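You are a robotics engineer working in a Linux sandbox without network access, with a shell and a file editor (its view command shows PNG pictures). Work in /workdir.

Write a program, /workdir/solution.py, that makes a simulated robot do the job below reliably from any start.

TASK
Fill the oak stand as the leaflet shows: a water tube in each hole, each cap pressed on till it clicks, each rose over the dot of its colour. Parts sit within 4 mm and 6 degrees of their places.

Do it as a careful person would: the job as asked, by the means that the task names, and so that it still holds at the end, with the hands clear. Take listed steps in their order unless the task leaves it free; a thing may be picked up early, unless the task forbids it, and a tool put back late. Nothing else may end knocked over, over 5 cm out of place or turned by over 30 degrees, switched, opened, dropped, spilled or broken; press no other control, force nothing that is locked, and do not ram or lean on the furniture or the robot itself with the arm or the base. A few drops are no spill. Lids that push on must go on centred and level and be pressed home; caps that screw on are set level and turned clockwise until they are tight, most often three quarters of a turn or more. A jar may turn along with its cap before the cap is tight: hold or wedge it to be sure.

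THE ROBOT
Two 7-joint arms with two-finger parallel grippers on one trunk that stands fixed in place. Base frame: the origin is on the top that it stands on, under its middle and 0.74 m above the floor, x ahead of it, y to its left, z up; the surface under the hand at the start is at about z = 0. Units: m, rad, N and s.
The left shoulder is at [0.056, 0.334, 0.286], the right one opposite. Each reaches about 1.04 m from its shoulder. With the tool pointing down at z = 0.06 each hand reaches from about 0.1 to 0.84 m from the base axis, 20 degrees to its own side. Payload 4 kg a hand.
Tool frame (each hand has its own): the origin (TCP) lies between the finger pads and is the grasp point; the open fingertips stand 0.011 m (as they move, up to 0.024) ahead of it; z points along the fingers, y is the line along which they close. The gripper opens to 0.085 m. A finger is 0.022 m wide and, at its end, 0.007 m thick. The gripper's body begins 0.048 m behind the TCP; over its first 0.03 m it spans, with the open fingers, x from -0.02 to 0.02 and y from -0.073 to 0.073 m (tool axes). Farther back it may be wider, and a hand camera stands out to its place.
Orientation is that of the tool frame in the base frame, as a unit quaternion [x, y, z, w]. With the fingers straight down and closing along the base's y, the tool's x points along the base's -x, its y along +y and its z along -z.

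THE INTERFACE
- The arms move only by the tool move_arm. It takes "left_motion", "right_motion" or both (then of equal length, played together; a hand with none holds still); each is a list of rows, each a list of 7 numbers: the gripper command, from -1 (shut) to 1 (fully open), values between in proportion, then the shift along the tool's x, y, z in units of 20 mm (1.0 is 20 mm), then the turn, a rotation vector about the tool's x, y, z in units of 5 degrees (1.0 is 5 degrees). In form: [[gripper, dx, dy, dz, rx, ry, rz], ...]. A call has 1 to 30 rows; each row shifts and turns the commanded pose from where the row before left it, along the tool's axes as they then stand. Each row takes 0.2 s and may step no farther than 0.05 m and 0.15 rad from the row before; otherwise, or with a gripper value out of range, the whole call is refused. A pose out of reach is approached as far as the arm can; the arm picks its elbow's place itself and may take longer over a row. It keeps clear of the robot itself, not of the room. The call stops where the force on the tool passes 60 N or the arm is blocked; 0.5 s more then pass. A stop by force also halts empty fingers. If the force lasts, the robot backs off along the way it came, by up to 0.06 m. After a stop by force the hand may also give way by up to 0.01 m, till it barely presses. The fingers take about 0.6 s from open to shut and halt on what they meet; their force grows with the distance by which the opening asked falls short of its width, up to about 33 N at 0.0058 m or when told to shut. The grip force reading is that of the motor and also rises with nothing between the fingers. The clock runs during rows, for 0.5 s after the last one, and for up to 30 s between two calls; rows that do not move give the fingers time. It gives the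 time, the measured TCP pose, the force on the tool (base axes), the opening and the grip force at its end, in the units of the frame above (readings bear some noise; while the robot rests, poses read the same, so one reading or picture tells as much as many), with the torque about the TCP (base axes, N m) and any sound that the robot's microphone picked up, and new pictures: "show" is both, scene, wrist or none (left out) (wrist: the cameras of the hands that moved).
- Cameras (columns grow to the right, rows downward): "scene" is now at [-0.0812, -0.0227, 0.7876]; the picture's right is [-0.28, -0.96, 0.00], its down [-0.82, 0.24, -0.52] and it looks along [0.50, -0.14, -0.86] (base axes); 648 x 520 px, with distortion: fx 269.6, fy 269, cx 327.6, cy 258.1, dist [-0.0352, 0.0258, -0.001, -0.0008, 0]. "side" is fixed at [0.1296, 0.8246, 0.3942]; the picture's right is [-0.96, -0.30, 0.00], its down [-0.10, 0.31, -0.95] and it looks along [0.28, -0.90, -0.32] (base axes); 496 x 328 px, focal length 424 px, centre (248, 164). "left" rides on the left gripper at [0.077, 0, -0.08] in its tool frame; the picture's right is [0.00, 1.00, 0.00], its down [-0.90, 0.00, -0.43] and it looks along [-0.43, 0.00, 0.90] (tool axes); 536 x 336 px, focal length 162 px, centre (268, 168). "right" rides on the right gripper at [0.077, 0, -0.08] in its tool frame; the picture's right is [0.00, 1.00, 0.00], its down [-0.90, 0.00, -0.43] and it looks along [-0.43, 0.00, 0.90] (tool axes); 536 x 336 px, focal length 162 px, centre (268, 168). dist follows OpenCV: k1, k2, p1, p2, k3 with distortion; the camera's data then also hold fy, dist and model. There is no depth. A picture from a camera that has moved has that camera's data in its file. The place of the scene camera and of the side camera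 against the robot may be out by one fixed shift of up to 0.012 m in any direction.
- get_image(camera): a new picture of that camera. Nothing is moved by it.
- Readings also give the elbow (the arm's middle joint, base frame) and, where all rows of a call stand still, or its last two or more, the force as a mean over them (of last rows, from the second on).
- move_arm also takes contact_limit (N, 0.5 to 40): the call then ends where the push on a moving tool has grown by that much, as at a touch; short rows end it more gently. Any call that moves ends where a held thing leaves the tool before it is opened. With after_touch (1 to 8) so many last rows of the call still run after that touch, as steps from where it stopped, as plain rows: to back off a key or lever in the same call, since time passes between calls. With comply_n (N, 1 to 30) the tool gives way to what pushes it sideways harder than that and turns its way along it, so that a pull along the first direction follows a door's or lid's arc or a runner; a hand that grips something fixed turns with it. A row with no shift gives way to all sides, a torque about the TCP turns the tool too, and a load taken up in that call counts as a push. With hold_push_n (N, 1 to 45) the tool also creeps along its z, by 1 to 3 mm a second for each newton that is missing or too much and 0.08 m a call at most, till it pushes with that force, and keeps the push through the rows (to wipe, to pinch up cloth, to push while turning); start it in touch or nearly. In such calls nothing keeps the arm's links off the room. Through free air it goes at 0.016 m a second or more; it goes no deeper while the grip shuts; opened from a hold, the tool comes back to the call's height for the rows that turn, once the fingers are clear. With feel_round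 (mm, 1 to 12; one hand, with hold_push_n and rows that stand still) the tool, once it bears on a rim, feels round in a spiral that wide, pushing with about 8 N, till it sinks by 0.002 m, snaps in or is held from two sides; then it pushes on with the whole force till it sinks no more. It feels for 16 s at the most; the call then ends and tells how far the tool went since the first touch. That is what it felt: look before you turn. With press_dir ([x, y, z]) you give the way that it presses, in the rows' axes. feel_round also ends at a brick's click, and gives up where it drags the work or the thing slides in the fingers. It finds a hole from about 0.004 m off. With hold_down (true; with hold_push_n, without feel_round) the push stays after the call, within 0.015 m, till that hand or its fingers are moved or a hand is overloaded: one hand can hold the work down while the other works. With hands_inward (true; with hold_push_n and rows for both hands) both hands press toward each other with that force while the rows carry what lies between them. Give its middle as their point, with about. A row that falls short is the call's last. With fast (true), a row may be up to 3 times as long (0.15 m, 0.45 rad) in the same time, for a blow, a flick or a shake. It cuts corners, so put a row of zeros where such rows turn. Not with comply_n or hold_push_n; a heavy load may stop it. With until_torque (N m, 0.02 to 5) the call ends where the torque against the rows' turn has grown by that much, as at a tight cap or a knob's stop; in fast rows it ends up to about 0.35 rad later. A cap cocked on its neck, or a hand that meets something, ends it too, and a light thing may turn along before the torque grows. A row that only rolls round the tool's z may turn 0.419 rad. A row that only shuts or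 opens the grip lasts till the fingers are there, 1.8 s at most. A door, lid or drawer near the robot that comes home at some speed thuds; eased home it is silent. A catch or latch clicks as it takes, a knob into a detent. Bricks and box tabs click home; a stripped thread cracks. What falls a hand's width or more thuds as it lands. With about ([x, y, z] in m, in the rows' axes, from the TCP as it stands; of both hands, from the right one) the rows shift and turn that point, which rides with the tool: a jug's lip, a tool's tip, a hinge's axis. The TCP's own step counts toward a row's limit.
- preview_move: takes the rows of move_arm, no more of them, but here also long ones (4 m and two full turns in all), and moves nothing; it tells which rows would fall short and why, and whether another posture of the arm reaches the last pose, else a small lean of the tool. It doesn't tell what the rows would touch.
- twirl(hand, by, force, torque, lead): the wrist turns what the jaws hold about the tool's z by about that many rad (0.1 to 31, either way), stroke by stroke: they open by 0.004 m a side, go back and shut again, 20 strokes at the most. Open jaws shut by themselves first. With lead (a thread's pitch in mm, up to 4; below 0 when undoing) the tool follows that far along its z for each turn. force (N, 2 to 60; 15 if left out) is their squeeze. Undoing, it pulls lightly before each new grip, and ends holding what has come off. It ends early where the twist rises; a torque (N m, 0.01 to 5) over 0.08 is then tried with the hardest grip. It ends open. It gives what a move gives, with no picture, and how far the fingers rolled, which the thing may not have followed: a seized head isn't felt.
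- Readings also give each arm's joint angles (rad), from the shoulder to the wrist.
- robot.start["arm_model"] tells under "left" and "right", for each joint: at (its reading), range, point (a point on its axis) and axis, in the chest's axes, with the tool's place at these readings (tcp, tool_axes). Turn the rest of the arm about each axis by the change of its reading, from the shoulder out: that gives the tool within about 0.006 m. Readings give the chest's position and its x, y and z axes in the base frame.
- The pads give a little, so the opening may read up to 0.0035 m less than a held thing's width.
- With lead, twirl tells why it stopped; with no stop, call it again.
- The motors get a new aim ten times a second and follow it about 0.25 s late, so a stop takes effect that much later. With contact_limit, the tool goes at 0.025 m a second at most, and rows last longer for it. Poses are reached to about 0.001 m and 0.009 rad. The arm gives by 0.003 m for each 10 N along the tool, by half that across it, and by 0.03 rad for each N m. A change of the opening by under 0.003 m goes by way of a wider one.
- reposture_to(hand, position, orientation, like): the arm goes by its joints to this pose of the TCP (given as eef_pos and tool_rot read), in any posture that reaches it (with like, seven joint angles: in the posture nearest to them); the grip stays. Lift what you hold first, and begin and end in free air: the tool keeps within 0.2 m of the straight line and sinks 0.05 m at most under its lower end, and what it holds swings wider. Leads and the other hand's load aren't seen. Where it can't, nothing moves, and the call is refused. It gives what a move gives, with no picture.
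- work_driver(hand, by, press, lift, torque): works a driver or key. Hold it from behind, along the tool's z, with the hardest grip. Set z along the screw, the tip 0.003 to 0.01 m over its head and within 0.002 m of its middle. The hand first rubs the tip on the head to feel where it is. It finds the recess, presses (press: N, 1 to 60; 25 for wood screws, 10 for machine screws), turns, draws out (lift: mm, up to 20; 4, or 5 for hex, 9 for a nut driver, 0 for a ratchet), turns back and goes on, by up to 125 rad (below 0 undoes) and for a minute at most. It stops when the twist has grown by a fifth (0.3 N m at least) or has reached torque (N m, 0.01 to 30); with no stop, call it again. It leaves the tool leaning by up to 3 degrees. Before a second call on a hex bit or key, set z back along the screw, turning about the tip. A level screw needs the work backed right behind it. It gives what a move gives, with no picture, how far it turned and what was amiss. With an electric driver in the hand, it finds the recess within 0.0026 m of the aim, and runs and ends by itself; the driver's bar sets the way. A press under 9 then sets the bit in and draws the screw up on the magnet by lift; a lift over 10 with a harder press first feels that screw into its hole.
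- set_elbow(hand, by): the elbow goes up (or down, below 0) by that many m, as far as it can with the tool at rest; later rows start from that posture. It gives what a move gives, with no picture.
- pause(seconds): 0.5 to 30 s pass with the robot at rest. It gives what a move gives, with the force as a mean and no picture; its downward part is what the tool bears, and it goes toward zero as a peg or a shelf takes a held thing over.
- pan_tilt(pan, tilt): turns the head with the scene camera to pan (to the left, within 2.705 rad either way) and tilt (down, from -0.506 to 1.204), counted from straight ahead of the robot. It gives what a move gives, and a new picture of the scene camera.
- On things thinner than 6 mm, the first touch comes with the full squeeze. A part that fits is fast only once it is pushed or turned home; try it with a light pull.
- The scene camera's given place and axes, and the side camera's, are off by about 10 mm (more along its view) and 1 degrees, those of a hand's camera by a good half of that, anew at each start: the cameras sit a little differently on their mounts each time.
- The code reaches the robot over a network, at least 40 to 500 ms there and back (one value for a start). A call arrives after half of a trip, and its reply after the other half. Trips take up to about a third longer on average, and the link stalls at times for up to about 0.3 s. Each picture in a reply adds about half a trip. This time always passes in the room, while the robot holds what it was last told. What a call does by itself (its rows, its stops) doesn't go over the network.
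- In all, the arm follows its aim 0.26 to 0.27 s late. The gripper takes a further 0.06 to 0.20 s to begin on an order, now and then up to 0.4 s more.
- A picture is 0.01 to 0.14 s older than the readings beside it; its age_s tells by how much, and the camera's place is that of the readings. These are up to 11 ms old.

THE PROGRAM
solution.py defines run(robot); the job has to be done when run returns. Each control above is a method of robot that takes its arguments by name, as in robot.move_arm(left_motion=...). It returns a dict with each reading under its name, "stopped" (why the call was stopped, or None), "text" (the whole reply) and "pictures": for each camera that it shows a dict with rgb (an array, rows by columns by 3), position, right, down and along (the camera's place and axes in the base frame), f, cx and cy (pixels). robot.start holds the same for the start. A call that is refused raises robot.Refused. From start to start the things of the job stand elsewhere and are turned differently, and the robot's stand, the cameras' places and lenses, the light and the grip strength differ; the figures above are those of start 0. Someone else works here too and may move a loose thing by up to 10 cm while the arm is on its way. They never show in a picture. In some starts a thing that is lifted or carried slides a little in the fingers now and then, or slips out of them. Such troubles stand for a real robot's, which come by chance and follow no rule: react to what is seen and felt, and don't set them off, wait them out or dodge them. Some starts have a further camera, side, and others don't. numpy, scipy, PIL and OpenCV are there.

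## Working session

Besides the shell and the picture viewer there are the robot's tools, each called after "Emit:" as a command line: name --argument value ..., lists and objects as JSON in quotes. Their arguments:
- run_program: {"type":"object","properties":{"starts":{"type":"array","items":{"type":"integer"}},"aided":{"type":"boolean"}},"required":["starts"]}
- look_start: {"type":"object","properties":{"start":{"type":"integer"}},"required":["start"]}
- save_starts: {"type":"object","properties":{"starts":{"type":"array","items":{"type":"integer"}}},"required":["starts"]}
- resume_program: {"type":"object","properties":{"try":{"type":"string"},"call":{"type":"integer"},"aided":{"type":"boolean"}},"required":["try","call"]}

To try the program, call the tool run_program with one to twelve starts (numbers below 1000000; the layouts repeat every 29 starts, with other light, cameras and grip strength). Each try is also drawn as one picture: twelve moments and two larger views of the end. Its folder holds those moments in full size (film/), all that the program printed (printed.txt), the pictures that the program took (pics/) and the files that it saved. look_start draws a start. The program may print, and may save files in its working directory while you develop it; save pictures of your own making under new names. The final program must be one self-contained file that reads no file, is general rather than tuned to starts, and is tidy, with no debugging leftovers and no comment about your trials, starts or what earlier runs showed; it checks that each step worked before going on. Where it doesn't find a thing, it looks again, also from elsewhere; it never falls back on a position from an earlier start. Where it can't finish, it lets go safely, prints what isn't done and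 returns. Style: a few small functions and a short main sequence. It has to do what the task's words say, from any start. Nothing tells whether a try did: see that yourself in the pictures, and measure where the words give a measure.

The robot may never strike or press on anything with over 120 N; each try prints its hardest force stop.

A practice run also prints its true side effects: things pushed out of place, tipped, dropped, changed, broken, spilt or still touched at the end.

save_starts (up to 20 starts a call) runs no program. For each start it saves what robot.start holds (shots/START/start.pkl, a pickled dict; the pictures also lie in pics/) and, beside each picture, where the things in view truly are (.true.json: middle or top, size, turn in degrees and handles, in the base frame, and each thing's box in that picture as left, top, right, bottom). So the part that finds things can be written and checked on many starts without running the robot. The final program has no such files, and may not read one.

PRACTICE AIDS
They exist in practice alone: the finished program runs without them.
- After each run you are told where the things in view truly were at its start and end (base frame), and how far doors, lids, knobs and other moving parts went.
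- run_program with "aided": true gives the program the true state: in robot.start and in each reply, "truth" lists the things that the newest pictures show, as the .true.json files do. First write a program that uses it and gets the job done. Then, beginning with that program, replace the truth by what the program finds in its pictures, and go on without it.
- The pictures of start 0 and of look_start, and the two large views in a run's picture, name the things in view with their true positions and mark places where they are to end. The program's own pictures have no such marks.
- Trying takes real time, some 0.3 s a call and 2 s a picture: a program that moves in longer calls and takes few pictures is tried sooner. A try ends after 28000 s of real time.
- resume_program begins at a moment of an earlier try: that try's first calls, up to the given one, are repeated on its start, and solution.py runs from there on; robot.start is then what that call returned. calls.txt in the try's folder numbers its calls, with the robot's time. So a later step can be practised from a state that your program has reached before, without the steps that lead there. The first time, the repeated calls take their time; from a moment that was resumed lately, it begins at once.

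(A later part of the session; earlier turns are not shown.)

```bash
    """Brings the other hand to where its camera sees the point from the side; False if there is no such place."""
    own = bearing((arm.pose @ arm.camera.mount)[:3, 3] - point)
    along = bearing(arm.cell.stand[:3, 1])
    options = []
    for side, (distance, tilt) in product(range(0, 360, 15), ((0.26, -20), (0.32, -20), (0.28, 0))):
        eye = point + distance * (heading(side) * 0.87 + Z / 2)
        goal = hand_pose(eye, side + 180, tilt) @ pose(-arm.other.camera.mount[:3, 3])
        cost = abs(abs(wrap(side - own)) - kind.apart) / 30 + abs(heading(side) @ heading(along)) ** 4 + distance * 5
        if cost < 4 and box_distance(arm.cell.boxes(), np.linspace(point, eye, 20)[2:]).min() > 0.005:
            options.append((cost + max(0.05 - arm.other.comfort([goal])[0], 0) * 30, goal))
    return bool(options) and arm.other.visit([goal for _, goal in sorted(options, key=lambda option: option[0])], 0.015)


def carry(arm, kind, hole, hold):
    """Brings the part over its hole."""
    options = places(arm, kind, hole, hold)
    arm.load = load_spheres(kind, hold)
    paths = (arm.route(over, [seated]) for _, over, seated in options[:12])
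    path = next((path for path in paths if path), None)
    done = bool(path) and arm.follow(path)
    arm.load = arm.load[:0]
    if not done or not holding(arm, kind):
        raise Setback(f'the {kind.name} did not get to the stand')


def mouth_of(cell, kind, hole, views):
    """The middle of the opening that takes the part, with z along the way in."""
    floor = cell.seat(TUBE, hole)
    if kind is TUBE:
        return floor @ pose(Z * HOLE_DEPTH)
    below = STEPS[STEPS.index(kind) - 1]
    top, shares = seated_pose(cell, below, hole, views)
    if shares.max() < 0.4:
        raise Setback(f'the {below.name} in hole {hole + 1} was not seen')
    mouth = put(top, Z * below.bulk[-1][1])
    return axis_pose(mouth, mouth - floor[:3, 3])


def seated_pose(cell, kind, hole, views):
    if kind is TUBE:
        return measure(TUBE, cell.seat(TUBE, hole), views, (0.001, 0.001, 0.002, 0.04, 0.04, 0), 0.02, (0.043, 1))
    return fit(lathe(CAP.profile), cell.seat(CAP, hole), views, (0.003, 0.003, 0.002, 0, 0, 0), (0.002, 1),
               reaches=(6, 4, 2, 2))


def line_up(arm, kind, hole, hold, eyes):
    """Measures the part in the hand and its opening, and moves it over that; gives the hold and the opening."""
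    for _ in range(4):
        views = [eye.look() for eye in eyes]
        if not holding(arm, kind):
            break
        turn = 0.15 if kind is ROSE else 0.02
        slack = (0.004, 0.002 if kind is ROSE else 0.0005, 0.004, turn, 0.2, 0)
        guess = arm.pose @ aligned_to_fingers(hold)
        part, shares = measure(kind, guess, views, slack, kind.grip, (-1, 0.095))
        if shares.max() < 0.35:
            break
        hold, mouth = inv(arm.pose) @ part, mouth_of(arm.cell, kind, hole, views)
        goal = aligned(part, mouth @ pose(Z * HOVER))
        if norm(goal[:3, 3] - part[:3, 3]) < 0.008 and angle(goal[:3, 2], part[:3, 2]) < 5:
            return hold, mouth
        if arm.clearance([goal @ inv(hold)])[0] < 0 or not arm.go(goal @ inv(hold)):
            break
    raise Setback(f'the {kind.name} could not be lined up')


def aligned_to_fingers(hold):
    """The hold rolled about the part's axis so that its y is along the fingers' line of closing."""
    return hold @ pose(turn=Z * np.radians(bearing(hold[1, :3]) - 90))


def push_in(arm, kind, hold, mouth):
    """Lowers the part into its opening; True if it went all the way, and a cap clicked."""
    axis, way = mouth[:3, 2], entry_height(kind) - kind.seat
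    above = aligned(arm.pose @ hold, mouth @ pose(Z * 0.006))
    arm.go(above @ inv(hold), 0.012)
    arm.settle(hold[:3, 3], above[:3, 3])

    def left_to_go():
        return (put(arm.pose, hold[:3, 3]) - mouth[:3, 3]) @ axis + way

    arm.shift(-axis * (left_to_go() + (-0.004 if kind is ROSE else 0.006)), 0.005, contact_limit=3)
    if kind is not CAP:
        return left_to_go() < 0.012
    for force in (6, 12):
        if 'snap' in arm.cell.reply['text'] or left_to_go() > 0.005:
            break
        arm.shift(-axis * 0.008, 0.002, contact_limit=force)
    return 'snap' in arm.cell.reply['text']


def set_in(arm, kind, hole, hold):
    """Sets the carried part in, stands it upright and lets go."""
    cell = arm.cell
    eyes = [arm] + [arm.other] * watch(arm, kind, put(arm.pose @ hold, -Z * 0.01))
    for _ in range(4):
        hold, mouth = line_up(arm, kind, hole, hold, eyes)
        if push_in(arm, kind, hold, mouth) and holding(arm, kind):
            break
        arm.shift(Z * (mouth[2, 3] + HOVER - put(arm.pose, hold[:3, 3])[2]), 0.01)
    else:
        raise Setback(f'the {kind.name} did not go in')
    if angle(mouth[:3, 2], Z) > 1.5:
        part = arm.pose @ hold
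        upright = pose(Z * (part[2, 3] + 0.001 - cell.seat(kind, hole)[2, 3])) @ cell.seat(kind, hole)
        arm.go(aligned(part, upright) @ inv(hold), 0.004)
    arm.set_opening(kind.opening)
    arm.go(arm.pose @ pose(-Z * 0.05))
    if not is_seated(cell, kind, hole, [eye.look() for eye in eyes]):
        raise Setback(f'the {kind.name} did not stay in place')


def is_seated(cell, kind, hole, views):
    seat = cell.seat(kind, hole)
    if kind is ROSE:
        return norm(blossom_hue(seat, views) - cell.dots[hole]) < 0.4
    part, shares = seated_pose(cell, kind, hole, views)
    return shares.max() > 0.4 and abs(part[2, 3] - seat[2, 3]) < 0.004


# ---------------------------------------------------------------- the job

def next_part(cell, kind, hole):
    """Takes the loose part for this hole off the list; None if none is known."""
    for k, (other, part, colour) in enumerate(cell.loose):
        if other is kind and (colour is None or norm(cell.dots - colour, axis=1).argmin() == hole):
            return cell.loose.pop(k)[1]


def put_down(arm, taken_at):
    """Lets go of what the hand may still hold, where it was taken from."""
    if arm.opening < 0.085 and arm.read('grip_force') > 1.5 and arm.read('opening') > 0.003:
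        path = arm.route(taken_at)
        if path:
            arm.follow(path)
        arm.shift(-Z * 0.06, 0.005, contact_limit=3)
        arm.set_opening(arm.read('opening') + 0.02)
        arm.shift(Z * 0.06)
    arm.set_opening(0.085)


def fill(cell, kind, hole):
    """Does one step at one hole, looking round anew after each setback; False if it cannot be done."""
    for attempt in range(6):
        part, arm = next_part(cell, kind, hole), None
        try:
            if part is None:
                raise Setback(f'no {kind.name} was seen')
            arm, hold = pick(cell, kind, part, hole)
            taken_at = arm.pose
            carry(arm, kind, hole, hold)
            set_in(arm, kind, hole, hold)
            cell.filled[hole] += 1
            arm.opening = 0.085
            return True
        except Setback as setback:
            print(f'hole {hole + 1}: {setback}')
            if arm:
                put_down(arm, taken_at)
            for arm in cell.arms:
                arm.opening = 0.085
            take_stock(cell, overviews(cell, 0.04 * (-1) ** attempt))
    return False


def run(robot):
    cell = Cell(robot)
    try:
        cell.left.park()
        get_bearings(cell)
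        for step, kind in enumerate(STEPS):
            if step == 1:
                take_stock(cell, overviews(cell))
            for hole in range(5):
                if cell.filled[hole] == step and not fill(cell, kind, hole):
                    print(f'not done: the {kind.name} of hole {hole + 1} from the left')
    except Setback as setback:
        print(f'not done: {setback}')
    for arm in cell.arms:
        arm.park()
E
cat > dev.py <<'E'


class Logged:
    def __init__(self, robot):
        self.robot, self.start, self.Refused, self.log = robot, robot.start, robot.Refused, []
        self.keep('start', {}, robot.start)
    def keep(self, name, args, reply):
        r = dict(reply)
        r['pictures'] = {c: {k: v for k, v in p.items() if k != 'rgb'} for c, p in reply.get('pictures', {}).items()}
        self.log.append((name, args, r))
    def __getattr__(self, name):
        def call(**args):
            try: reply = getattr(self.robot, name)(**args)
            except self.Refused as e:
                say('REFUSED', name, str(e)[:200]); raise
            self.keep(name, args, reply)
            if name != 'preview_move':
                extra = [l[:150] for l in reply['text'].split('\n') if not l.startswith(('left_', 'right_', 'chest', 'head', 'time', 'pictures', 'left joints', 'right joints'))]
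                if extra: say('    .', name, extra)
            return reply
        return call

def say(*t):
    print(len(LOG.log) - 1, *t, file=OUT, flush=True)
def mm(v): return np.round(np.asarray(v) * 1000, 1)
def ps(T): return f'{mm(T[:3,3])} lean {angle(T[:3,2],Z):.1f}@{bearing(T[:3,2]):.0f}'
def truth_near(kind, T):
    c = put(T, Z * kind.bulk[-1][1] / 2)
    for n, a, r in LOG.log[:-4:-1]:
        ts = [t for t in r.get('truth') or [] if {'tube': 'water', 'cap': 'cap', 'rose': 'single'}[kind.name] in t['name']]
        if ts:
            t = min(ts, key=lambda t: norm(t['centre'] - c))
            return f"err {mm(c - t['centre'])} true tilt {t['tilt']}"
    return ''
def spy(name, after):
    f = globals()[name]
    def g(*a, **k):
        r = f(*a, **k); after(r, *a, **k); return r
    globals()[name] = g
spy('measure', lambda r, kind, guess, views, slack, pivot, *a: say('  measure', kind.name, ps(r[0]), 'moved', mm((inv(guess) @ r[0] @ pose(Z * pivot))[:3, 3] - Z * pivot), 'turned %.1f' % angle(guess[:3, 2], r[0][:3, 2]), r[1].round(2), truth_near(kind, r[0])))
spy('seated_pose', lambda r, cell, kind, hole, views: say('  seated', kind.name, mm((r[0] @ pose(Z * kind.bulk[-1][1]))[:3, 3] - put(cell.seat(kind, hole), Z * kind.bulk[-1][1])), r[1].round(2), truth_near(kind, r[0])))
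spy('approach', lambda r, cell, kind, part, hole: say('PICK', kind.name, hole, r[0].side, r[1:], ps(part), 't=%.0f' % cell.reply['time']))
spy('pick', lambda r, *a: say('  picked', mm(r[0].read('opening')), r[0].read('grip_force')))
spy('carry', lambda r, arm, *a: say('  carried', mm(arm.pose[:3, 3]), 'cam', round(bearing(arm.pose[:3, 0])), mm(arm.read('opening')), arm.read('grip_force'), np.round(arm.read('joint angles'), 1)))
spy('watch', lambda r, arm, kind, point: say('  watch', r, round(bearing((arm.other.pose @ arm.other.camera.mount)[:3, 3] - point))))
spy('push_in', lambda r, arm, kind, hold, mouth: say('  push', r, 'foot', mm(put(arm.pose, hold[:3, 3]) - mouth[:3, 3]), 'F', arm.read('force')))
spy('is_seated', lambda r, cell, kind, hole, views: say('  is_seated', r, truth_near(kind, cell.seat(kind, hole))))
spy('take_stock', lambda r, cell, views: say('STOCK', len(views), [(mm(T[:2, 3]), round(bearing(T[:3, 0]))) for T, s in cell.furniture], *[f'\n    {k.name} {ps(p)} ' + (str(norm(cell.dots - c, axis=1).round(2)) if c is not None else '') for k, p, c in cell.loose]))
spy('get_bearings', lambda r, cell: say('STAND', ps(cell.stand), cell.dots.round(2).tolist()))
_init = Setback.__init__
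def _setback(self, *a): say('SETBACK', *a); _init(self, *a)
Setback.__init__ = _setback

_run = run
def run(robot):
    import pickle
    global LOG, OUT
    np.set_printoptions(suppress=True, linewidth=200)
    OUT = open('out.txt', 'w')
    LOG = Logged(robot)
    try:
        _run(LOG)
    finally:
        pickle.dump(LOG.log, open('log.pkl', 'wb'))
E
sed -i 's/from p1 import/from main import/' off.py calls.py; mv p1.py old/; cat main.py dev.py > solution.py
cat > e1.py <<'E'
from off import *
import sys
class R: pass
for s in (8,14,19,26):
    L,cams,V,rough=views_of(f'019_start{s}')
    T,sh=calib(cams,V,rough)
    r=R(); r.start=dict(L[0][2]); r.start['pictures']={c:pic(L,0,c) for c in ('left','right','scene')}
    cell=Cell(r); cell.stand=T
    for a in cell.arms: a.camera=cams[a.side]
    cell.dots = np.array([dot_hue(cell.seat(TUBE, hole), V) for hole in range(5)])
    t0=time.time(); take_stock(cell,V[-6:]); print(s,'time',time.time()-t0,[(T[:2,3]*1000,round(bearing(T[:3,0]))) for T,_ in cell.furniture])
    for kind,P,c in list(cell.loose):
        nm={'tube':'water','cap':'cap','rose':'single'}[kind.name]
        tr=np.array([t['centre'] for t in things(s) if nm in t['name']]); m=put(P,Z*kind.bulk[-1][1]/2); d=norm(tr-m,axis=1)
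        k=[i for i,x in enumerate(cell.loose) if x[1] is P][0]; item=cell.loose.pop(k)
        t0=time.time(); g=grips(cell,kind,P,2)
        cell.loose.append(item)
        print('  ',kind.name,m*1000,'err %.1f'%(d.min()*1000),'' if c is None else norm(cell.dots-c,axis=1),len(g),[(a.side,r,t) for a,r,t in g[:2]],round(time.time()-t0,1))
E
python e1.py
```

```text
8 time 8.305223941802979 [(array([194., 300.]), -65), (array([ 354., -312.]), -6), (array([468.8, 120. ]), 0)]
   tube [172.5 330.   45. ] err 2.7  79 [('right', 315, 15), ('right', 300, 15)] 0.3
   tube [165.  217.5  45. ] err 1.1  170 [('right', 30, 0), ('right', 285, 0)] 0.3
   tube [167.5 270.   45. ] err 4.3  115 [('right', 30, 0), ('right', 285, 0)] 0.3
   tube [222.5 237.5  45. ] err 2.5  182 [('right', 330, 0), ('right', 30, 0)] 0.3
   tube [225.  292.5  45. ] err 4.6  148 [('right', 30, 0), ('right', 330, 0)] 0.3
   rose [ 344.81 -383.13   26.25] err 2.3 [0.13 0.75 0.76 0.29 1.11] 3 [('right', 0, -90), ('right', 0, -75)] 0.1
   rose [ 367.42 -155.     26.25] err 4.0 [0.88 0.1  0.34 0.65 1.81] 0 [] 0.1
   rose [ 354.81 -235.63   26.25] err 2.7 [0.91 0.97 0.56 0.57 1.36] 5 [('left', 0, -105), ('right', 0, -90)] 0.1
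   rose [ 352.31 -308.13   26.25] err 3.7 [1.08 1.9  1.72 1.22 0.13] 4 [('right', 0, -90), ('right', 0, -75)] 0.1
   rose [ 337.31 -455.63   26.25] err 1.5 [0.88 0.57 0.13 0.52 1.62] 3 [('right', 0, -90), ('right', 0, -75)] 0.1
   cap [282.5 185.    8. ] err 2.1  192 [('right', 0, 0), ('right', 15, 0)] 0.4
   cap [315.  297.5   8. ] err 2.7  112 [('right', 180, 15), ('right', 30, 0)] 0.4
   cap [320.  242.5   8. ] err 4.8  147 [('right', 315, 0), ('right', 300, 0)] 0.4
   cap [ 10.  137.5   8. ] err 2.3  145 [('right', 0, 0), ('right', 15, 0)] 0.4
   cap [ 60. 400.   8.] err 3.3  15 [('left', 270, -45), ('left', 285, -45)] 0.3
14 time 9.004838228225708 [(array([338., 260.]), -40), (array([ 382., -412.]), -12), (array([624.75,  91.03]), 2)]
   tube [307.5 277.5  45. ] err 3.5  203 [('right', 0, 0), ('right', 15, 0)] 0.4
   tube [345.  172.5  45. ] err 2.5  268 [('right', 315, 0), ('right', 300, 0)] 0.4
   tube [392.5 212.5  45. ] err 2.9  238 [('right', 0, 0), ('right', 345, 0)] 0.4
   tube [330. 220.  45.] err 4.1  230 [('right', 315, 0), ('right', 300, 0)] 0.4
   tube [370. 265.  45.] err 4.2  221 [('left', 45, 0), ('left', 60, 0)] 0.4
   rose [ 388.93 -346.84   26.25] err 4.4 [1.01 0.99 0.53 0.01 1.33] 3 [('right', 0, -90), ('right', 0, -105)] 0.1
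   rose [ 398.93 -419.34   26.25] err 25.6 [0.47 1.45 1.33 1.13 0.53] 3 [('right', 0, -90), ('right', 0, -75)] 0.1
   rose [ 404.81 -263.13   26.25] err 3.9 [1.01 0.11 0.38 0.89 1.86] 4 [('right', 0, -90), ('right', 0, -105)] 0.1
   rose [ 385.68 -497.38   26.25] err 27.7 [0.04 1.04 1.05 1.05 0.99] 3 [('right', 0, -90), ('right', 0, -105)] 0.1
   rose [ 368.93 -564.34   26.25] err 23.4 [1.01 0.55 0.06 0.47 1.65] 3 [('right', 0, -90), ('right', 0, -105)] 0.1
   cap [ 332.5 -112.5    8. ] err 3.1  147 [('left', 0, 0), ('right', 0, 0)] 0.4
   cap [ 425.  -172.5    8. ] err 3.5  259 [('left', 0, 0), ('left', 15, 0)] 0.5
   cap [210.   82.5   8. ] err 3.2  148 [('right', 345, 0), ('right', 330, 0)] 0.4
   cap [272.5 115.    8. ] err 4.6  206 [('right', 330, 0), ('left', 30, 0)] 0.4
   cap [ 615.  -232.5   60. ] err 63.0  156 [('right', 315, 0), ('right', 60, 0)] 0.4
19 time 9.615978956222534 [(array([302., 324.]), 75), (array([ 374., -300.]), 6), (array([544.33, 153.07]), 6)]
   tube [265. 330.  45.] err 4.5  143 [('right', 315, 15), ('right', 300, 15)] 0.3
   tube [280.  277.5  45. ] err 6.0  167 [('right', 345, 0), ('right', 30, 0)] 0.3
   tube [322.5 310.   45. ] err 4.5  191 [('left', 45, 0), ('left', 60, 0)] 0.4
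   tube [337.5 255.   45. ] err 4.5  210 [('right', 345, 0), ('right', 0, 0)] 0.4
   tube [282.5 215.   45. ] err 6.5  230 [('right', 0, 0), ('right', 15, 0)] 0.4
   rose [ 354.48 -148.75   26.25] err 1.7 [1.01 0.14 0.32 0.88 1.88] 6 [('left', 0, -90), ('right', 0, -90)] 0.1
   rose [ 376.98 -373.75   26.25] err 1.5 [0.34 0.69 0.69 0.81 1.24] 3 [('right', 0, -90), ('right', 0, -105)] 0.1
   rose [ 359.81 -229.37   26.25] err 2.7 [1.03 0.98 0.56 0.02 1.4 ] 6 [('left', 0, -90), ('right', 0, -90)] 0.1
   rose [ 386.98 -443.75   26.25] err 3.9 [1.02 0.58 0.13 0.46 1.68] 3 [('right', 0, -90), ('right', 0, -105)] 0.1
   rose [ 364.48 -298.75   26.25] err 6.3 [1.02 1.89 1.69 1.3  0.11] 4 [('right', 0, -90), ('left', 0, -105)] 0.1
   cap [390.  212.5   8. ] err 2.3  123 [('right', 285, 0), ('left', 285, 0)] 0.4
   cap [430. 430.   8.] err 4.2  118 [('left', 60, 0), ('left', 75, 0)] 0.4
   cap [142.5 217.5   8. ] err 3.1  118 [('right', 0, 0), ('right', 345, 0)] 0.4
   cap [157.5 365.    8. ] err 3.8  46 [('right', 315, 15), ('right', 315, 30)] 0.3
   cap [ 535. -150.    8.] err 2.2  161 [('left', 0, 0), ('right', 330, 0)] 0.4
26 time 9.059440851211548 [(array([250., 192.]), -40), (array([ 370., -400.]), -9), (array([520.8,  28. ]), 0)]
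   tube [232.5 157.5  45. ] err 3.5  205 [('left', 75, -15), ('left', 90, -15)] 0.4
   tube [272.5 200.   45. ] err 3.9  201 [('left', 75, 0), ('left', 90, 0)] 0.4
   tube [295. 155.  45.] err 4.2  220 [('left', 75, 0), ('left', 90, 0)] 0.4
   tube [255.  107.5  45. ] err 4.0  242 [('left', 60, 0), ('left', 45, 0)] 0.4
   tube [212.5 202.5  45. ] err 3.5  167 [('left', 120, -15), ('left', 135, -15)] 0.4
   rose [ 369.48 -398.75   26.25] err 6.3 [1.02 1.87 1.65 1.32 0.1 ] 3 [('right', 0, -90), ('right', 0, -105)] 0.1
   rose [ 346.98 -471.25   26.25] err 4.4 [0.19 0.74 0.73 0.8  1.18] 3 [('right', 0, -90), ('right', 0, -75)] 0.1
   rose [ 378.93 -329.34   26.25] err 2.1 [0.9  0.94 0.51 0.01 1.39] 3 [('right', 0, -90), ('right', 0, -105)] 0.1
   rose [ 341.98 -546.25   26.25] err 5.0 [0.9  0.51 0.05 0.45 1.68] 3 [('right', 0, -90), ('right', 0, -75)] 0.1
   rose [ 342.69 -244.37   26.25] err 48.6 [0.11 0.99 1.   1.01 1.02] 4 [('left', 0, -90), ('left', 0, -75)] 0.1
   cap [ 315. -155.    8.] err 2.4  210 [('left', 0, 0), ('left', 30, 0)] 0.5
   cap [350. -75.   8.] err 3.2  227 [('left', 0, 0), ('left', 15, 0)] 0.5
   cap [115.  15.   8.] err 3.0  15 [('left', 150, -15), ('left', 135, -15)] 0.3
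   cap [ 105.  -107.5    8. ] err 1.8  44 [('left', 0, 0), ('left', 0, -15)] 0.3
   cap [135. 180.   8.] err 1.4  53 [('right', 345, 15), ('right', 165, 30)] 0.3
```

```bash
cd /workdir && wc -l main.py dev.py && sed -n 1,400p main.py
```

```text
  927 main.py
   64 dev.py
  991 total
"""Fill the rose stand: a water tube in each hole, a cap on each tube, each rose over the dot of its colour."""
from collections import namedtuple
from itertools import product

import cv2
import numpy as np
from scipy import ndimage
from scipy.optimize import least_squares
from scipy.spatial.transform import Rotation

X, Y, Z = np.eye(3)
inv, norm = np.linalg.inv, np.linalg.norm

STAND, PITCH, HOLE_DEPTH = np.array([0.06, 0.36, 0.052]), 0.072, 0.04
FINGER_ROW = 195  # the open fingers fill a hand camera's picture from this row down
HOVER = 0.045  # a carried part is measured this far above where it enters

# A part's frame has its origin at the lower end and z along its axis.
# profile: (radius, z) of its outline; bulk: the same for all of it; marks: (x, y, z, least and most half width of
# the green there); lies: (height of the first mark, lean in degrees) of the ways it can lie; grip: z at which it is
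# held; depth: from there back to the tool's origin; opening: of the fingers before; tilts: of the hand against the
# axis; seat: z over the hole's floor when in place; apart: angle between the two cameras that measure it in the hand.
Kind = namedtuple('Kind', 'name profile bulk marks lies grip depth opening tilts seat apart')
TUBE = Kind('tube', [(0.007, 0), (0.0085, 0.002), (0.0085, 0.08)], [(0.0085, 0), (0.0085, 0.08)],
            np.array([(0, 0, z, 0.006, 0.0105) for z in (0.055, 0.032, 0.04, 0.048, 0.063, 0.07, 0.077)]),
            [(0.06, 0), (0.0085, 90)], 0.07, 0.012, 0.04, (0, 15, -15, 30, -30, 45, 60), 0, 100)
CAP = Kind('cap', [(0.012, 0), (0.012, 0.012), (0.011, 0.013)], [(0.012, 0), (0.012, 0.013)],
           np.array([(0, 0, 0.0065, 0.008, 0.014)] * 3
                    + [(0.028 * np.cos(a), 0.028 * np.sin(a), 0.0065, -1, -0.002) for a in np.arange(8) * np.pi / 4]),
           [(0.008, 0), (0.037, 0), (0.06, 0)], 0.0065, 0.016, 0.04, (0, 15, -15, 30, -30, 45, -45, 60), 0.071, 155)
ROSE = Kind('rose', [(0.0015, 0), (0.0027, 0.002), (0.0027, 0.1)], [(0.004, 0), (0.018, 0.11), (0.018, 0.19)],
            np.array([(0, 0, z, 0.0003, 0.0045) for z in (0.05, 0.004, 0.012, 0.025, 0.037, 0.062, 0.075, 0.087)]
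                     + [(0, 0, 0.125, 0.001, 1), (0, 0, -0.008, -1, -0.003), (0, 0, 0.175, -1, -0.003)]),
            [(0.029, 93.5), (0.01, 84)], 0.168, 0.011, 0.052, (-90, -105, -75), 0.002, 90)
STEPS = (TUBE, CAP, ROSE)


class Setback(Exception):
    """A step did not work out."""


# ---------------------------------------------------------------- geometry

def unit(v):
    return v / norm(v, axis=-1, keepdims=True)


def pose(position=(0, 0, 0), turn=(0, 0, 0)):
    T = np.eye(4)
    T[:3, :3], T[:3, 3] = Rotation.from_rotvec(turn).as_matrix(), position
    return T


def turn_of(T):
    return Rotation.from_matrix(T[:3, :3]).as_rotvec()


def put(T, points):
    return np.asarray(points) @ T[:3, :3].T + T[:3, 3]


def heading(degrees):
    return np.array([np.cos(np.radians(degrees)), np.sin(np.radians(degrees)), 0])


def bearing(v):
    return np.degrees(np.arctan2(v[1], v[0]))


def wrap(degrees):
    return (degrees + 180) % 360 - 180


def angle(a, b):
    return np.degrees(np.arccos(np.clip(unit(a) @ unit(b), -1, 1)))


def axis_pose(foot, axis):
    """A frame with z along the axis and y level."""
    return pose(foot, Z * np.radians(bearing(axis))) @ pose(turn=Y * np.radians(angle(axis, Z)))


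def hand_pose(position, yaw=0., tilt=0.):
    """Fingers down, camera towards the robot at yaw 0; a positive tilt points the fingers to the camera's side."""
    return pose(position, Z * np.radians(yaw)) @ pose(turn=Y * np.radians(180 + tilt))


def swing_and_roll(A, B):
    """The turn that brings A's z onto B's, and the roll about z that is then left."""
    swing = Rotation.align_vectors([B[:3, 2]], [A[:3, 2]])[0].as_rotvec()
    return swing, turn_of(inv(pose(turn=swing) @ A) @ B)[2]


def aligned(part, target):
    """The part moved onto the target's origin and axis, with no roll."""
    return target @ pose(turn=-Z * swing_and_roll(part, target)[1])


def between(A, B, step=0.045, long_way=False):
    """Poses along the straight line from A to B, rolling the short or the long way round."""
    swing, roll = swing_and_roll(A, B)
    roll -= long_way * np.copysign(2 * np.pi, roll)
    shift = B[:3, 3] - A[:3, 3]
    count = int(max(norm(shift) / step, np.hypot(norm(swing), roll) / 0.14)) + 1
    return [pose(A[:3, 3] + shift * s, swing * s) @ pose(-A[:3, 3]) @ A @ pose(turn=Z * roll * s)
            for s in np.arange(1, count + 1) / count]


def corners(size):
    return np.array(list(product((-0.5, 0.5), repeat=3))) * size


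def lathe(profile):
    return np.array([radius * heading(a) + height * Z for radius, height in profile for a in range(0, 360, 10)])


def box_round(kind, part):
    radius, length = np.max(kind.bulk, axis=0)
    return part @ pose(Z * length / 2), (2 * radius, 2 * radius, length)


def box_distance(boxes, points):
    """Distance from each point to the nearest of the boxes (pose, size); below zero inside."""
    out = np.full(np.shape(points)[:-1], np.inf)
    for T, size in boxes:
        beyond = abs(put(inv(T), points)) - np.divide(size, 2)
        out = np.minimum(out, norm(np.maximum(beyond, 0), axis=-1) + np.minimum(beyond.max(-1), 0))
    return out


def ground(z, step):
    x, y = np.meshgrid(np.arange(-0.05, 0.8, step), np.arange(-0.7, 0.65, step), indexing='ij')
    return np.dstack([x, y, np.full_like(x, z)])


# ---------------------------------------------------------------- pictures

class Camera:
    """A camera's place on its carrier, the error found in that and its colour cast."""

    def __init__(self, picture, carrier=np.eye(4)):
        axes = np.column_stack([picture['right'], picture['down'], picture['along']])
        self.given = self.mount = inv(carrier) @ pose(picture['position'], Rotation.from_matrix(axes).as_rotvec())
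        flat = picture['rgb'].reshape(-1, 3).astype(float)
        grey = flat[(flat.min(1) > 50) & (flat.max(1) < 220) & (np.ptp(flat, axis=1) < 0.22 * flat.max(1))]
        self.tint = np.median(grey / grey.mean(1, keepdims=True), axis=0)


class View:
    """One picture, with the colour channels that set the things off."""

    def __init__(self, picture, camera, carrier=np.eye(4)):
        self.camera, self.carrier = camera, carrier
        self.f, self.centre = picture['f'], np.array([picture['cx'], picture['cy']]) - 0.5
        self.rgb = r, g, b = (picture['rgb'] / camera.tint).astype(np.float32).transpose(2, 0, 1)
        self.light, self.green, self.wood = (r + g + b) / 3, g - (r + b) / 2, r - b
        mask = (g > r) & (cv2.GaussianBlur(g - b - 0.1 * self.light, (3, 3), 0) > 3)
        gaps, _ = ndimage.label(~mask)
        mask |= np.bincount(gaps.ravel())[gaps] < 120
        self.inset = ndimage.distance_transform_edt(mask) - ndimage.distance_transform_edt(~mask) + 0.5 - mask
        self.unclaimed = np.ones_like(self.light)

    @property
    def pose(self):
        return self.carrier @ self.camera.mount

    def depth(self, points):
        return put(inv(self.pose), points)[..., 2]

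    def project(self, points):
        p = put(inv(self.pose), points)
        return p[..., :2] / np.maximum(p[..., 2:], 1e-3) * self.f + self.centre

    def at(self, channel, points):
        return sample(channel, self.project(points))

    def claim(self, points):
        """Marks the pixels of a convex body as accounted for."""
        cv2.fillConvexPoly(self.unclaimed, cv2.convexHull(np.rint(self.project(points)).astype(np.int32)), 0)

    def colour(self, points):
        return np.median([self.at(channel, points) for channel in self.rgb], axis=1)


def sample(channel, pixels):
    return ndimage.map_coordinates(channel, np.moveaxis(pixels[..., ::-1], -1, 0), order=1, cval=np.nan)


def hue(colour):
    """A colour's direction away from grey; short for a pale one."""
    chroma = colour / colour.sum() - 1 / 3
    return chroma / max(norm(chroma), 0.12)


def outline(view, points):
    """Weights that mix a convex body's points into points along its outline, and the outward normals there."""
    pixels = view.project(points)
    order = cv2.convexHull(pixels.astype(np.float32), returnPoints=False)[:, 0]
    order = np.append(order, order[0])
    sides = np.diff(pixels[order], axis=0)
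    run = np.append(0, np.cumsum(norm(sides, axis=1)))
    spots = np.linspace(0, run[-1], int(np.clip(run[-1] / 1.5, 24, 500)), endpoint=False) + 1e-3
    k = np.searchsorted(run, spots) - 1
    share = (spots - run[k]) / (run[k + 1] - run[k])
    mix, rows = np.zeros((len(k), len(points))), np.arange(len(k))
    mix[rows, order[k]], mix[rows, order[k + 1]] = 1 - share, share
    return mix, unit(sides[k][:, ::-1] * [1, -1])


def edges(channel, pixels, normals, reach):
    """Where the channel falls most steeply along each normal, and by how much."""
    t = np.arange(-reach - 1.5, reach + 1.51, 0.25)
    along = normals[:, ::-1] * [1, -1]
    profile = np.mean([sample(channel, (pixels + s * along)[:, None] + t[:, None] * normals[:, None])
                       for s in (-1, 0, 1)], axis=0)
    fall, t = np.nan_to_num(profile[:, :-8] - profile[:, 8:]), t[4:-4]
    k = (fall * (1 - 0.3 * (t / reach) ** 2))[:, 2:-2].argmax(1) + 2
    peak = fall[np.arange(len(k)), k]
    weight = np.clip(fall - peak[:, None] / 2, 0, None) * (abs(t - t[k][:, None]) <= 2) + 1e-9
    shift = weight @ t / weight.sum(1)
    return pixels + shift[:, None] * normals, peak * (abs(shift) < reach) * np.isfinite(profile).all(1)


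def fit(shape, start, views, slack, shown=(-1, 1), channel='green', reaches=(4, 3, 2, 2), contrast=4, cameras=()):
    """The pose near start at which a convex shape's outline follows the edges in the views.

    slack is how far it may shift and turn in its own axes, shown the span of its z that is not covered. The errors
    of the cameras listed are found along with it. Also gives for each view the share of the outline that was met.
    """
    slack = np.concatenate([slack, [0.3], *[[0.007] * 3 + [0.012] * 3 for _ in cameras]])
    free, change = slack > 0, np.zeros(len(slack))

    def placed(x):
        change[free] = x * slack[free]
        for camera, error in zip(cameras, change[7:].reshape(-1, 6)):
            camera.mount = camera.given @ pose(error[:3], error[3:])
        return start @ pose(change[:3], change[3:6])

    def misses(x):
        T, swell = placed(x), change[6]
        return [((view.project(put(T, points)) - found) * normals).sum(1) + swell
                for view, points, normals, found, _ in seen]

    x = np.zeros(free.sum())
    for reach in reaches:
        T, seen = placed(x), []
        for view in views:
            mix, normals = outline(view, put(T, shape))
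            points = mix @ shape
            found, fall = edges(getattr(view, channel), view.project(put(T, points)), normals, reach)
            wanted = (points[:, 2] > shown[0]) & (points[:, 2] < shown[1])
            good = wanted & (fall > contrast) & (view.depth(put(T, shape)).min() > 0.01)
            seen.append((view, points[good], normals[good], found[good], max(wanted.sum(), 1)))
        x = least_squares(lambda x: np.concatenate(misses(x) + [x / 2]), x, loss='cauchy', f_scale=reach / 5,
                          max_nfev=12).x
    return placed(x), np.array([np.sum(abs(miss) < 1) / item[-1] for miss, item in zip(misses(x), seen)])


def likeness(marks, turns, feet, views, tolerance=0.004):
    """For each view and pose, how well the green in the picture is as wide as the marks ask, from 0 to 1."""
    points = np.einsum('nij,mj->nmi', turns, marks[:, :3]) + feet[:, None]
    scores = []
    for view in views:
        inset = view.at(view.inset, points) * view.depth(points) / view.f
        miss = np.maximum(marks[:, 3] - inset, inset - marks[:, 4]) / tolerance
        scores.append(1 - np.nan_to_num(np.clip(miss, 0, 1), nan=1).mean(1))
    return np.array(scores)


def search(marks, start, views, spread):
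    """The pose within about spread (shift and turn in its own axes) of start that suits the marks best."""
    random, mean, width = np.random.default_rng(0), np.zeros(6), np.array(spread)
    for tolerance in (0.02, 0.012, 0.008, 0.006, 0.004, 0.004):
        x = mean + width * random.standard_normal((2000, 6))
        turns = start[:3, :3] @ Rotation.from_rotvec(x[:, 3:]).as_matrix()
        score = likeness(marks, turns, put(start, x[:, :3]), views, tolerance).mean(0)
        best = x[np.argsort(0.004 * norm(x / np.maximum(spread, 1e-6), axis=1) ** 2 - score)[:60]]
        mean, width = best.mean(0), 1.3 * best.std(0)
    return start @ pose(mean[:3], mean[3:])


def measure(kind, guess, views, slack, pivot, shown=(-1, 1)):
    """A part's pose, allowed slack about the point of its axis at pivot, and how well each view bears it out."""
    marks = kind.marks[(kind.marks[:, 2] > shown[0]) & (kind.marks[:, 2] < shown[1])] - [0, 0, pivot, 0, 0]
    rough = search(marks, guess @ pose(Z * pivot), views, slack)
    found, shares = fit(lathe(kind.profile) - Z * pivot, rough, views, slack, np.subtract(shown, pivot))
    return found @ pose(-Z * pivot), shares


# ---------------------------------------------------------------- finding things

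def spot_stand(view, near=None):
    """The top of the stand, from its row of five dark holes in wood, and how well that fits."""
    step, yaws = 0.002, np.arange(-30, 31)
    grid = ground(STAND[2], step)
    light = np.log(view.at(view.light, grid) + 10)
    radius = np.hypot(*np.mgrid[-12:13, -12:13]) * step
    disc, ring = radius < 0.007, (radius > 0.014) & (radius < 0.022)

    def mean(image, kernel):
        return cv2.filter2D(np.nan_to_num(image.astype(float)), -1, kernel / kernel.sum())

    holes = np.clip(mean(light, ring) - mean(light, disc), 0, 0.8) * (mean(woodiness(view, grid) > 0.1, ring) > 0.9)
    holes = cv2.dilate(holes, np.ones((3, 3))) + 0.3 * holes
    totals = np.array([sum(np.roll(holes, np.rint(k * PITCH / step * heading(yaw + 90)[:2]).astype(int), (0, 1))
                           for k in range(-2, 3)) for yaw in yaws])
    if near is not None:
        totals *= norm(grid - near[:3, 3], axis=-1) < PITCH / 2
    k, i, j = np.unravel_index(totals.argmax(), totals.shape)
    return pose(grid[i, j], Z * np.radians(yaws[k])), totals.max()


def woodiness(view, grid):
    return np.clip(view.at(view.wood / (view.light + 10), grid), 0, 0.3)


def brightness(view, grid):
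    light = np.log(view.at(view.light, grid) + 5)
    return np.clip(light - np.nanmedian(light[grid[..., 0] < 0.45]), -0.6, 0.6)


def darkness(view, grid):
    dark = np.clip(-brightness(view, grid), 0, 1) * (woodiness(view, grid) < 0.1)
    return np.where(view.at(view.inset, grid) > -1, np.nan, dark * (grid[..., 0] > 0.08))


def spot_box(views, feature, z, size, yaws, open_back=False):
    """The place of the rectangle at height z that stands out most from its border in a feature."""
    step = 0.004
    grid = ground(z, step)
    maps = np.array([np.where(view.project(grid)[..., 1] < FINGER_ROW, feature(view, grid), np.nan) for view in views])
    picture = np.nansum(maps, axis=0) / np.maximum(np.isfinite(maps).sum(0), 1)
    offsets = np.dstack(np.mgrid[-65:66, -65:66]) * step
    scores = []
    for yaw in yaws:
        x, y = offsets @ heading(yaw)[:2], offsets @ heading(yaw + 90)[:2]
        over_x, over_y = abs(x) - size[0] / 2, abs(y) - size[1] / 2
        inside = (over_x < 0) & (over_y < 0)
        borders = [(over_y < 0) & (over_x > 0) & (over_x < 0.02) & ~(open_back & (x > 0)),
                   (over_x < 0) & (over_y > 0) & (over_y < 0.04)]
        scores.append(cv2.filter2D(picture, -1, inside / inside.sum() - sum(b / b.sum() for b in borders) / 2))
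    k, i, j = np.unravel_index(np.argmax(scores), np.shape(scores))
    return pose(grid[i, j] * [1, 1, 0], Z * np.radians(yaws[k]))


def spot_furniture(views):
    """Boxes round the tube block, the stem rest and the leaflet, which leans back from its lower edge."""
    block = spot_box(views, darkness, 0.03, (0.1, 0.15), range(-90, 90, 5))
    rest = spot_box(views, woodiness, 0.006, (0.175, 0.376), range(-90, 90, 3))
    edge = spot_box(views, brightness, 0, (0.02, 0.42), range(-30, 31, 2), True) @ pose(-X * 0.012)
    return [(block, (0.106, 0.156, 0.06)), (rest, (0.18, 0.38, 0.018)),
            (edge @ pose(turn=Y * np.radians(22)) @ pose([0.05, 0, 0.14]), (0.1, 0.43, 0.3))]


def spot_parts(kind, views, count):
    """Rough poses of up to so many parts of a kind, the likeliest first; their pixels are claimed."""
    marks = kind.marks - [*kind.marks[0, :3], 0, 0]
    poses, scores = [], []
    for height, lean in kind.lies:
        cells = ground(height, 0.0025).reshape(-1, 3)
        cells = cells[likeness(marks[:1], np.eye(3)[None], cells, views).max(0) > 0.7]
        for yaw in range(0, 360, 4 if lean else 360):
            turn = pose(turn=Z * np.radians(yaw)) @ pose(turn=Y * np.radians(lean))
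            score = likeness(marks, turn[None, :3, :3], cells, views)
            good = score.max(0) > 0.85
            poses += [(cell, turn) for cell in cells[good]]
            scores.append(np.clip(score[:, good] - 0.6, 0, 1) ** 2)
    cells, scores, parts = np.reshape([cell for cell, _ in poses], (-1, 3)), np.hstack(scores), []
    while poses and len(parts) < count:
        scores *= [view.at(view.unclaimed, cells) > 0.5 for view in views]
        totals = np.sort(scores, axis=0)[-4:].sum(0) * (scores.max(0) > 0.06)
        if totals.max() == 0:
            break
        cell, turn = poses[totals.argmax()]
        parts.append(pose(cell) @ turn @ pose(-kind.marks[0, :3]))
        claim(kind, parts[-1], views)
        scores[:, norm((cells - cell)[:, :2], axis=1) < 0.016] = 0
    return parts


def claim(kind, part, views):
    for view in views:
        view.claim(put(part, lathe([(radius * 1.5, z) for radius, z in kind.bulk])))


def blossom_hue(rose, views):
    """The colour of a rose's head in the view where it is nearest and clear of the fingers."""
    head = put(rose, Z * 0.17 + corners(0.012))
    views = [view for view in views if np.isfinite(view.colour(head)).all()]
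    best = min(views, default=None, key=lambda view: norm(view.pose[:3, 3] - head.mean(0))
               + (view.colour(head).max() < 80) + (view.project(head)[:, 1].max() > FINGER_ROW) / 4)
    return np.full(3, np.inf) if best is None else hue(best.colour(head))


def dot_hue(hole, views):
    """The colour of the dot on the stand's side under a hole, in the view where it stands out most."""
    dot = hole @ pose([-STAND[0] / 2, 0, 0.018])
    disc, strip = put(dot, corners([0, 0.008, 0.006])), put(dot, corners([0, 0.048, 0.006]))

    def clearness(view):
```

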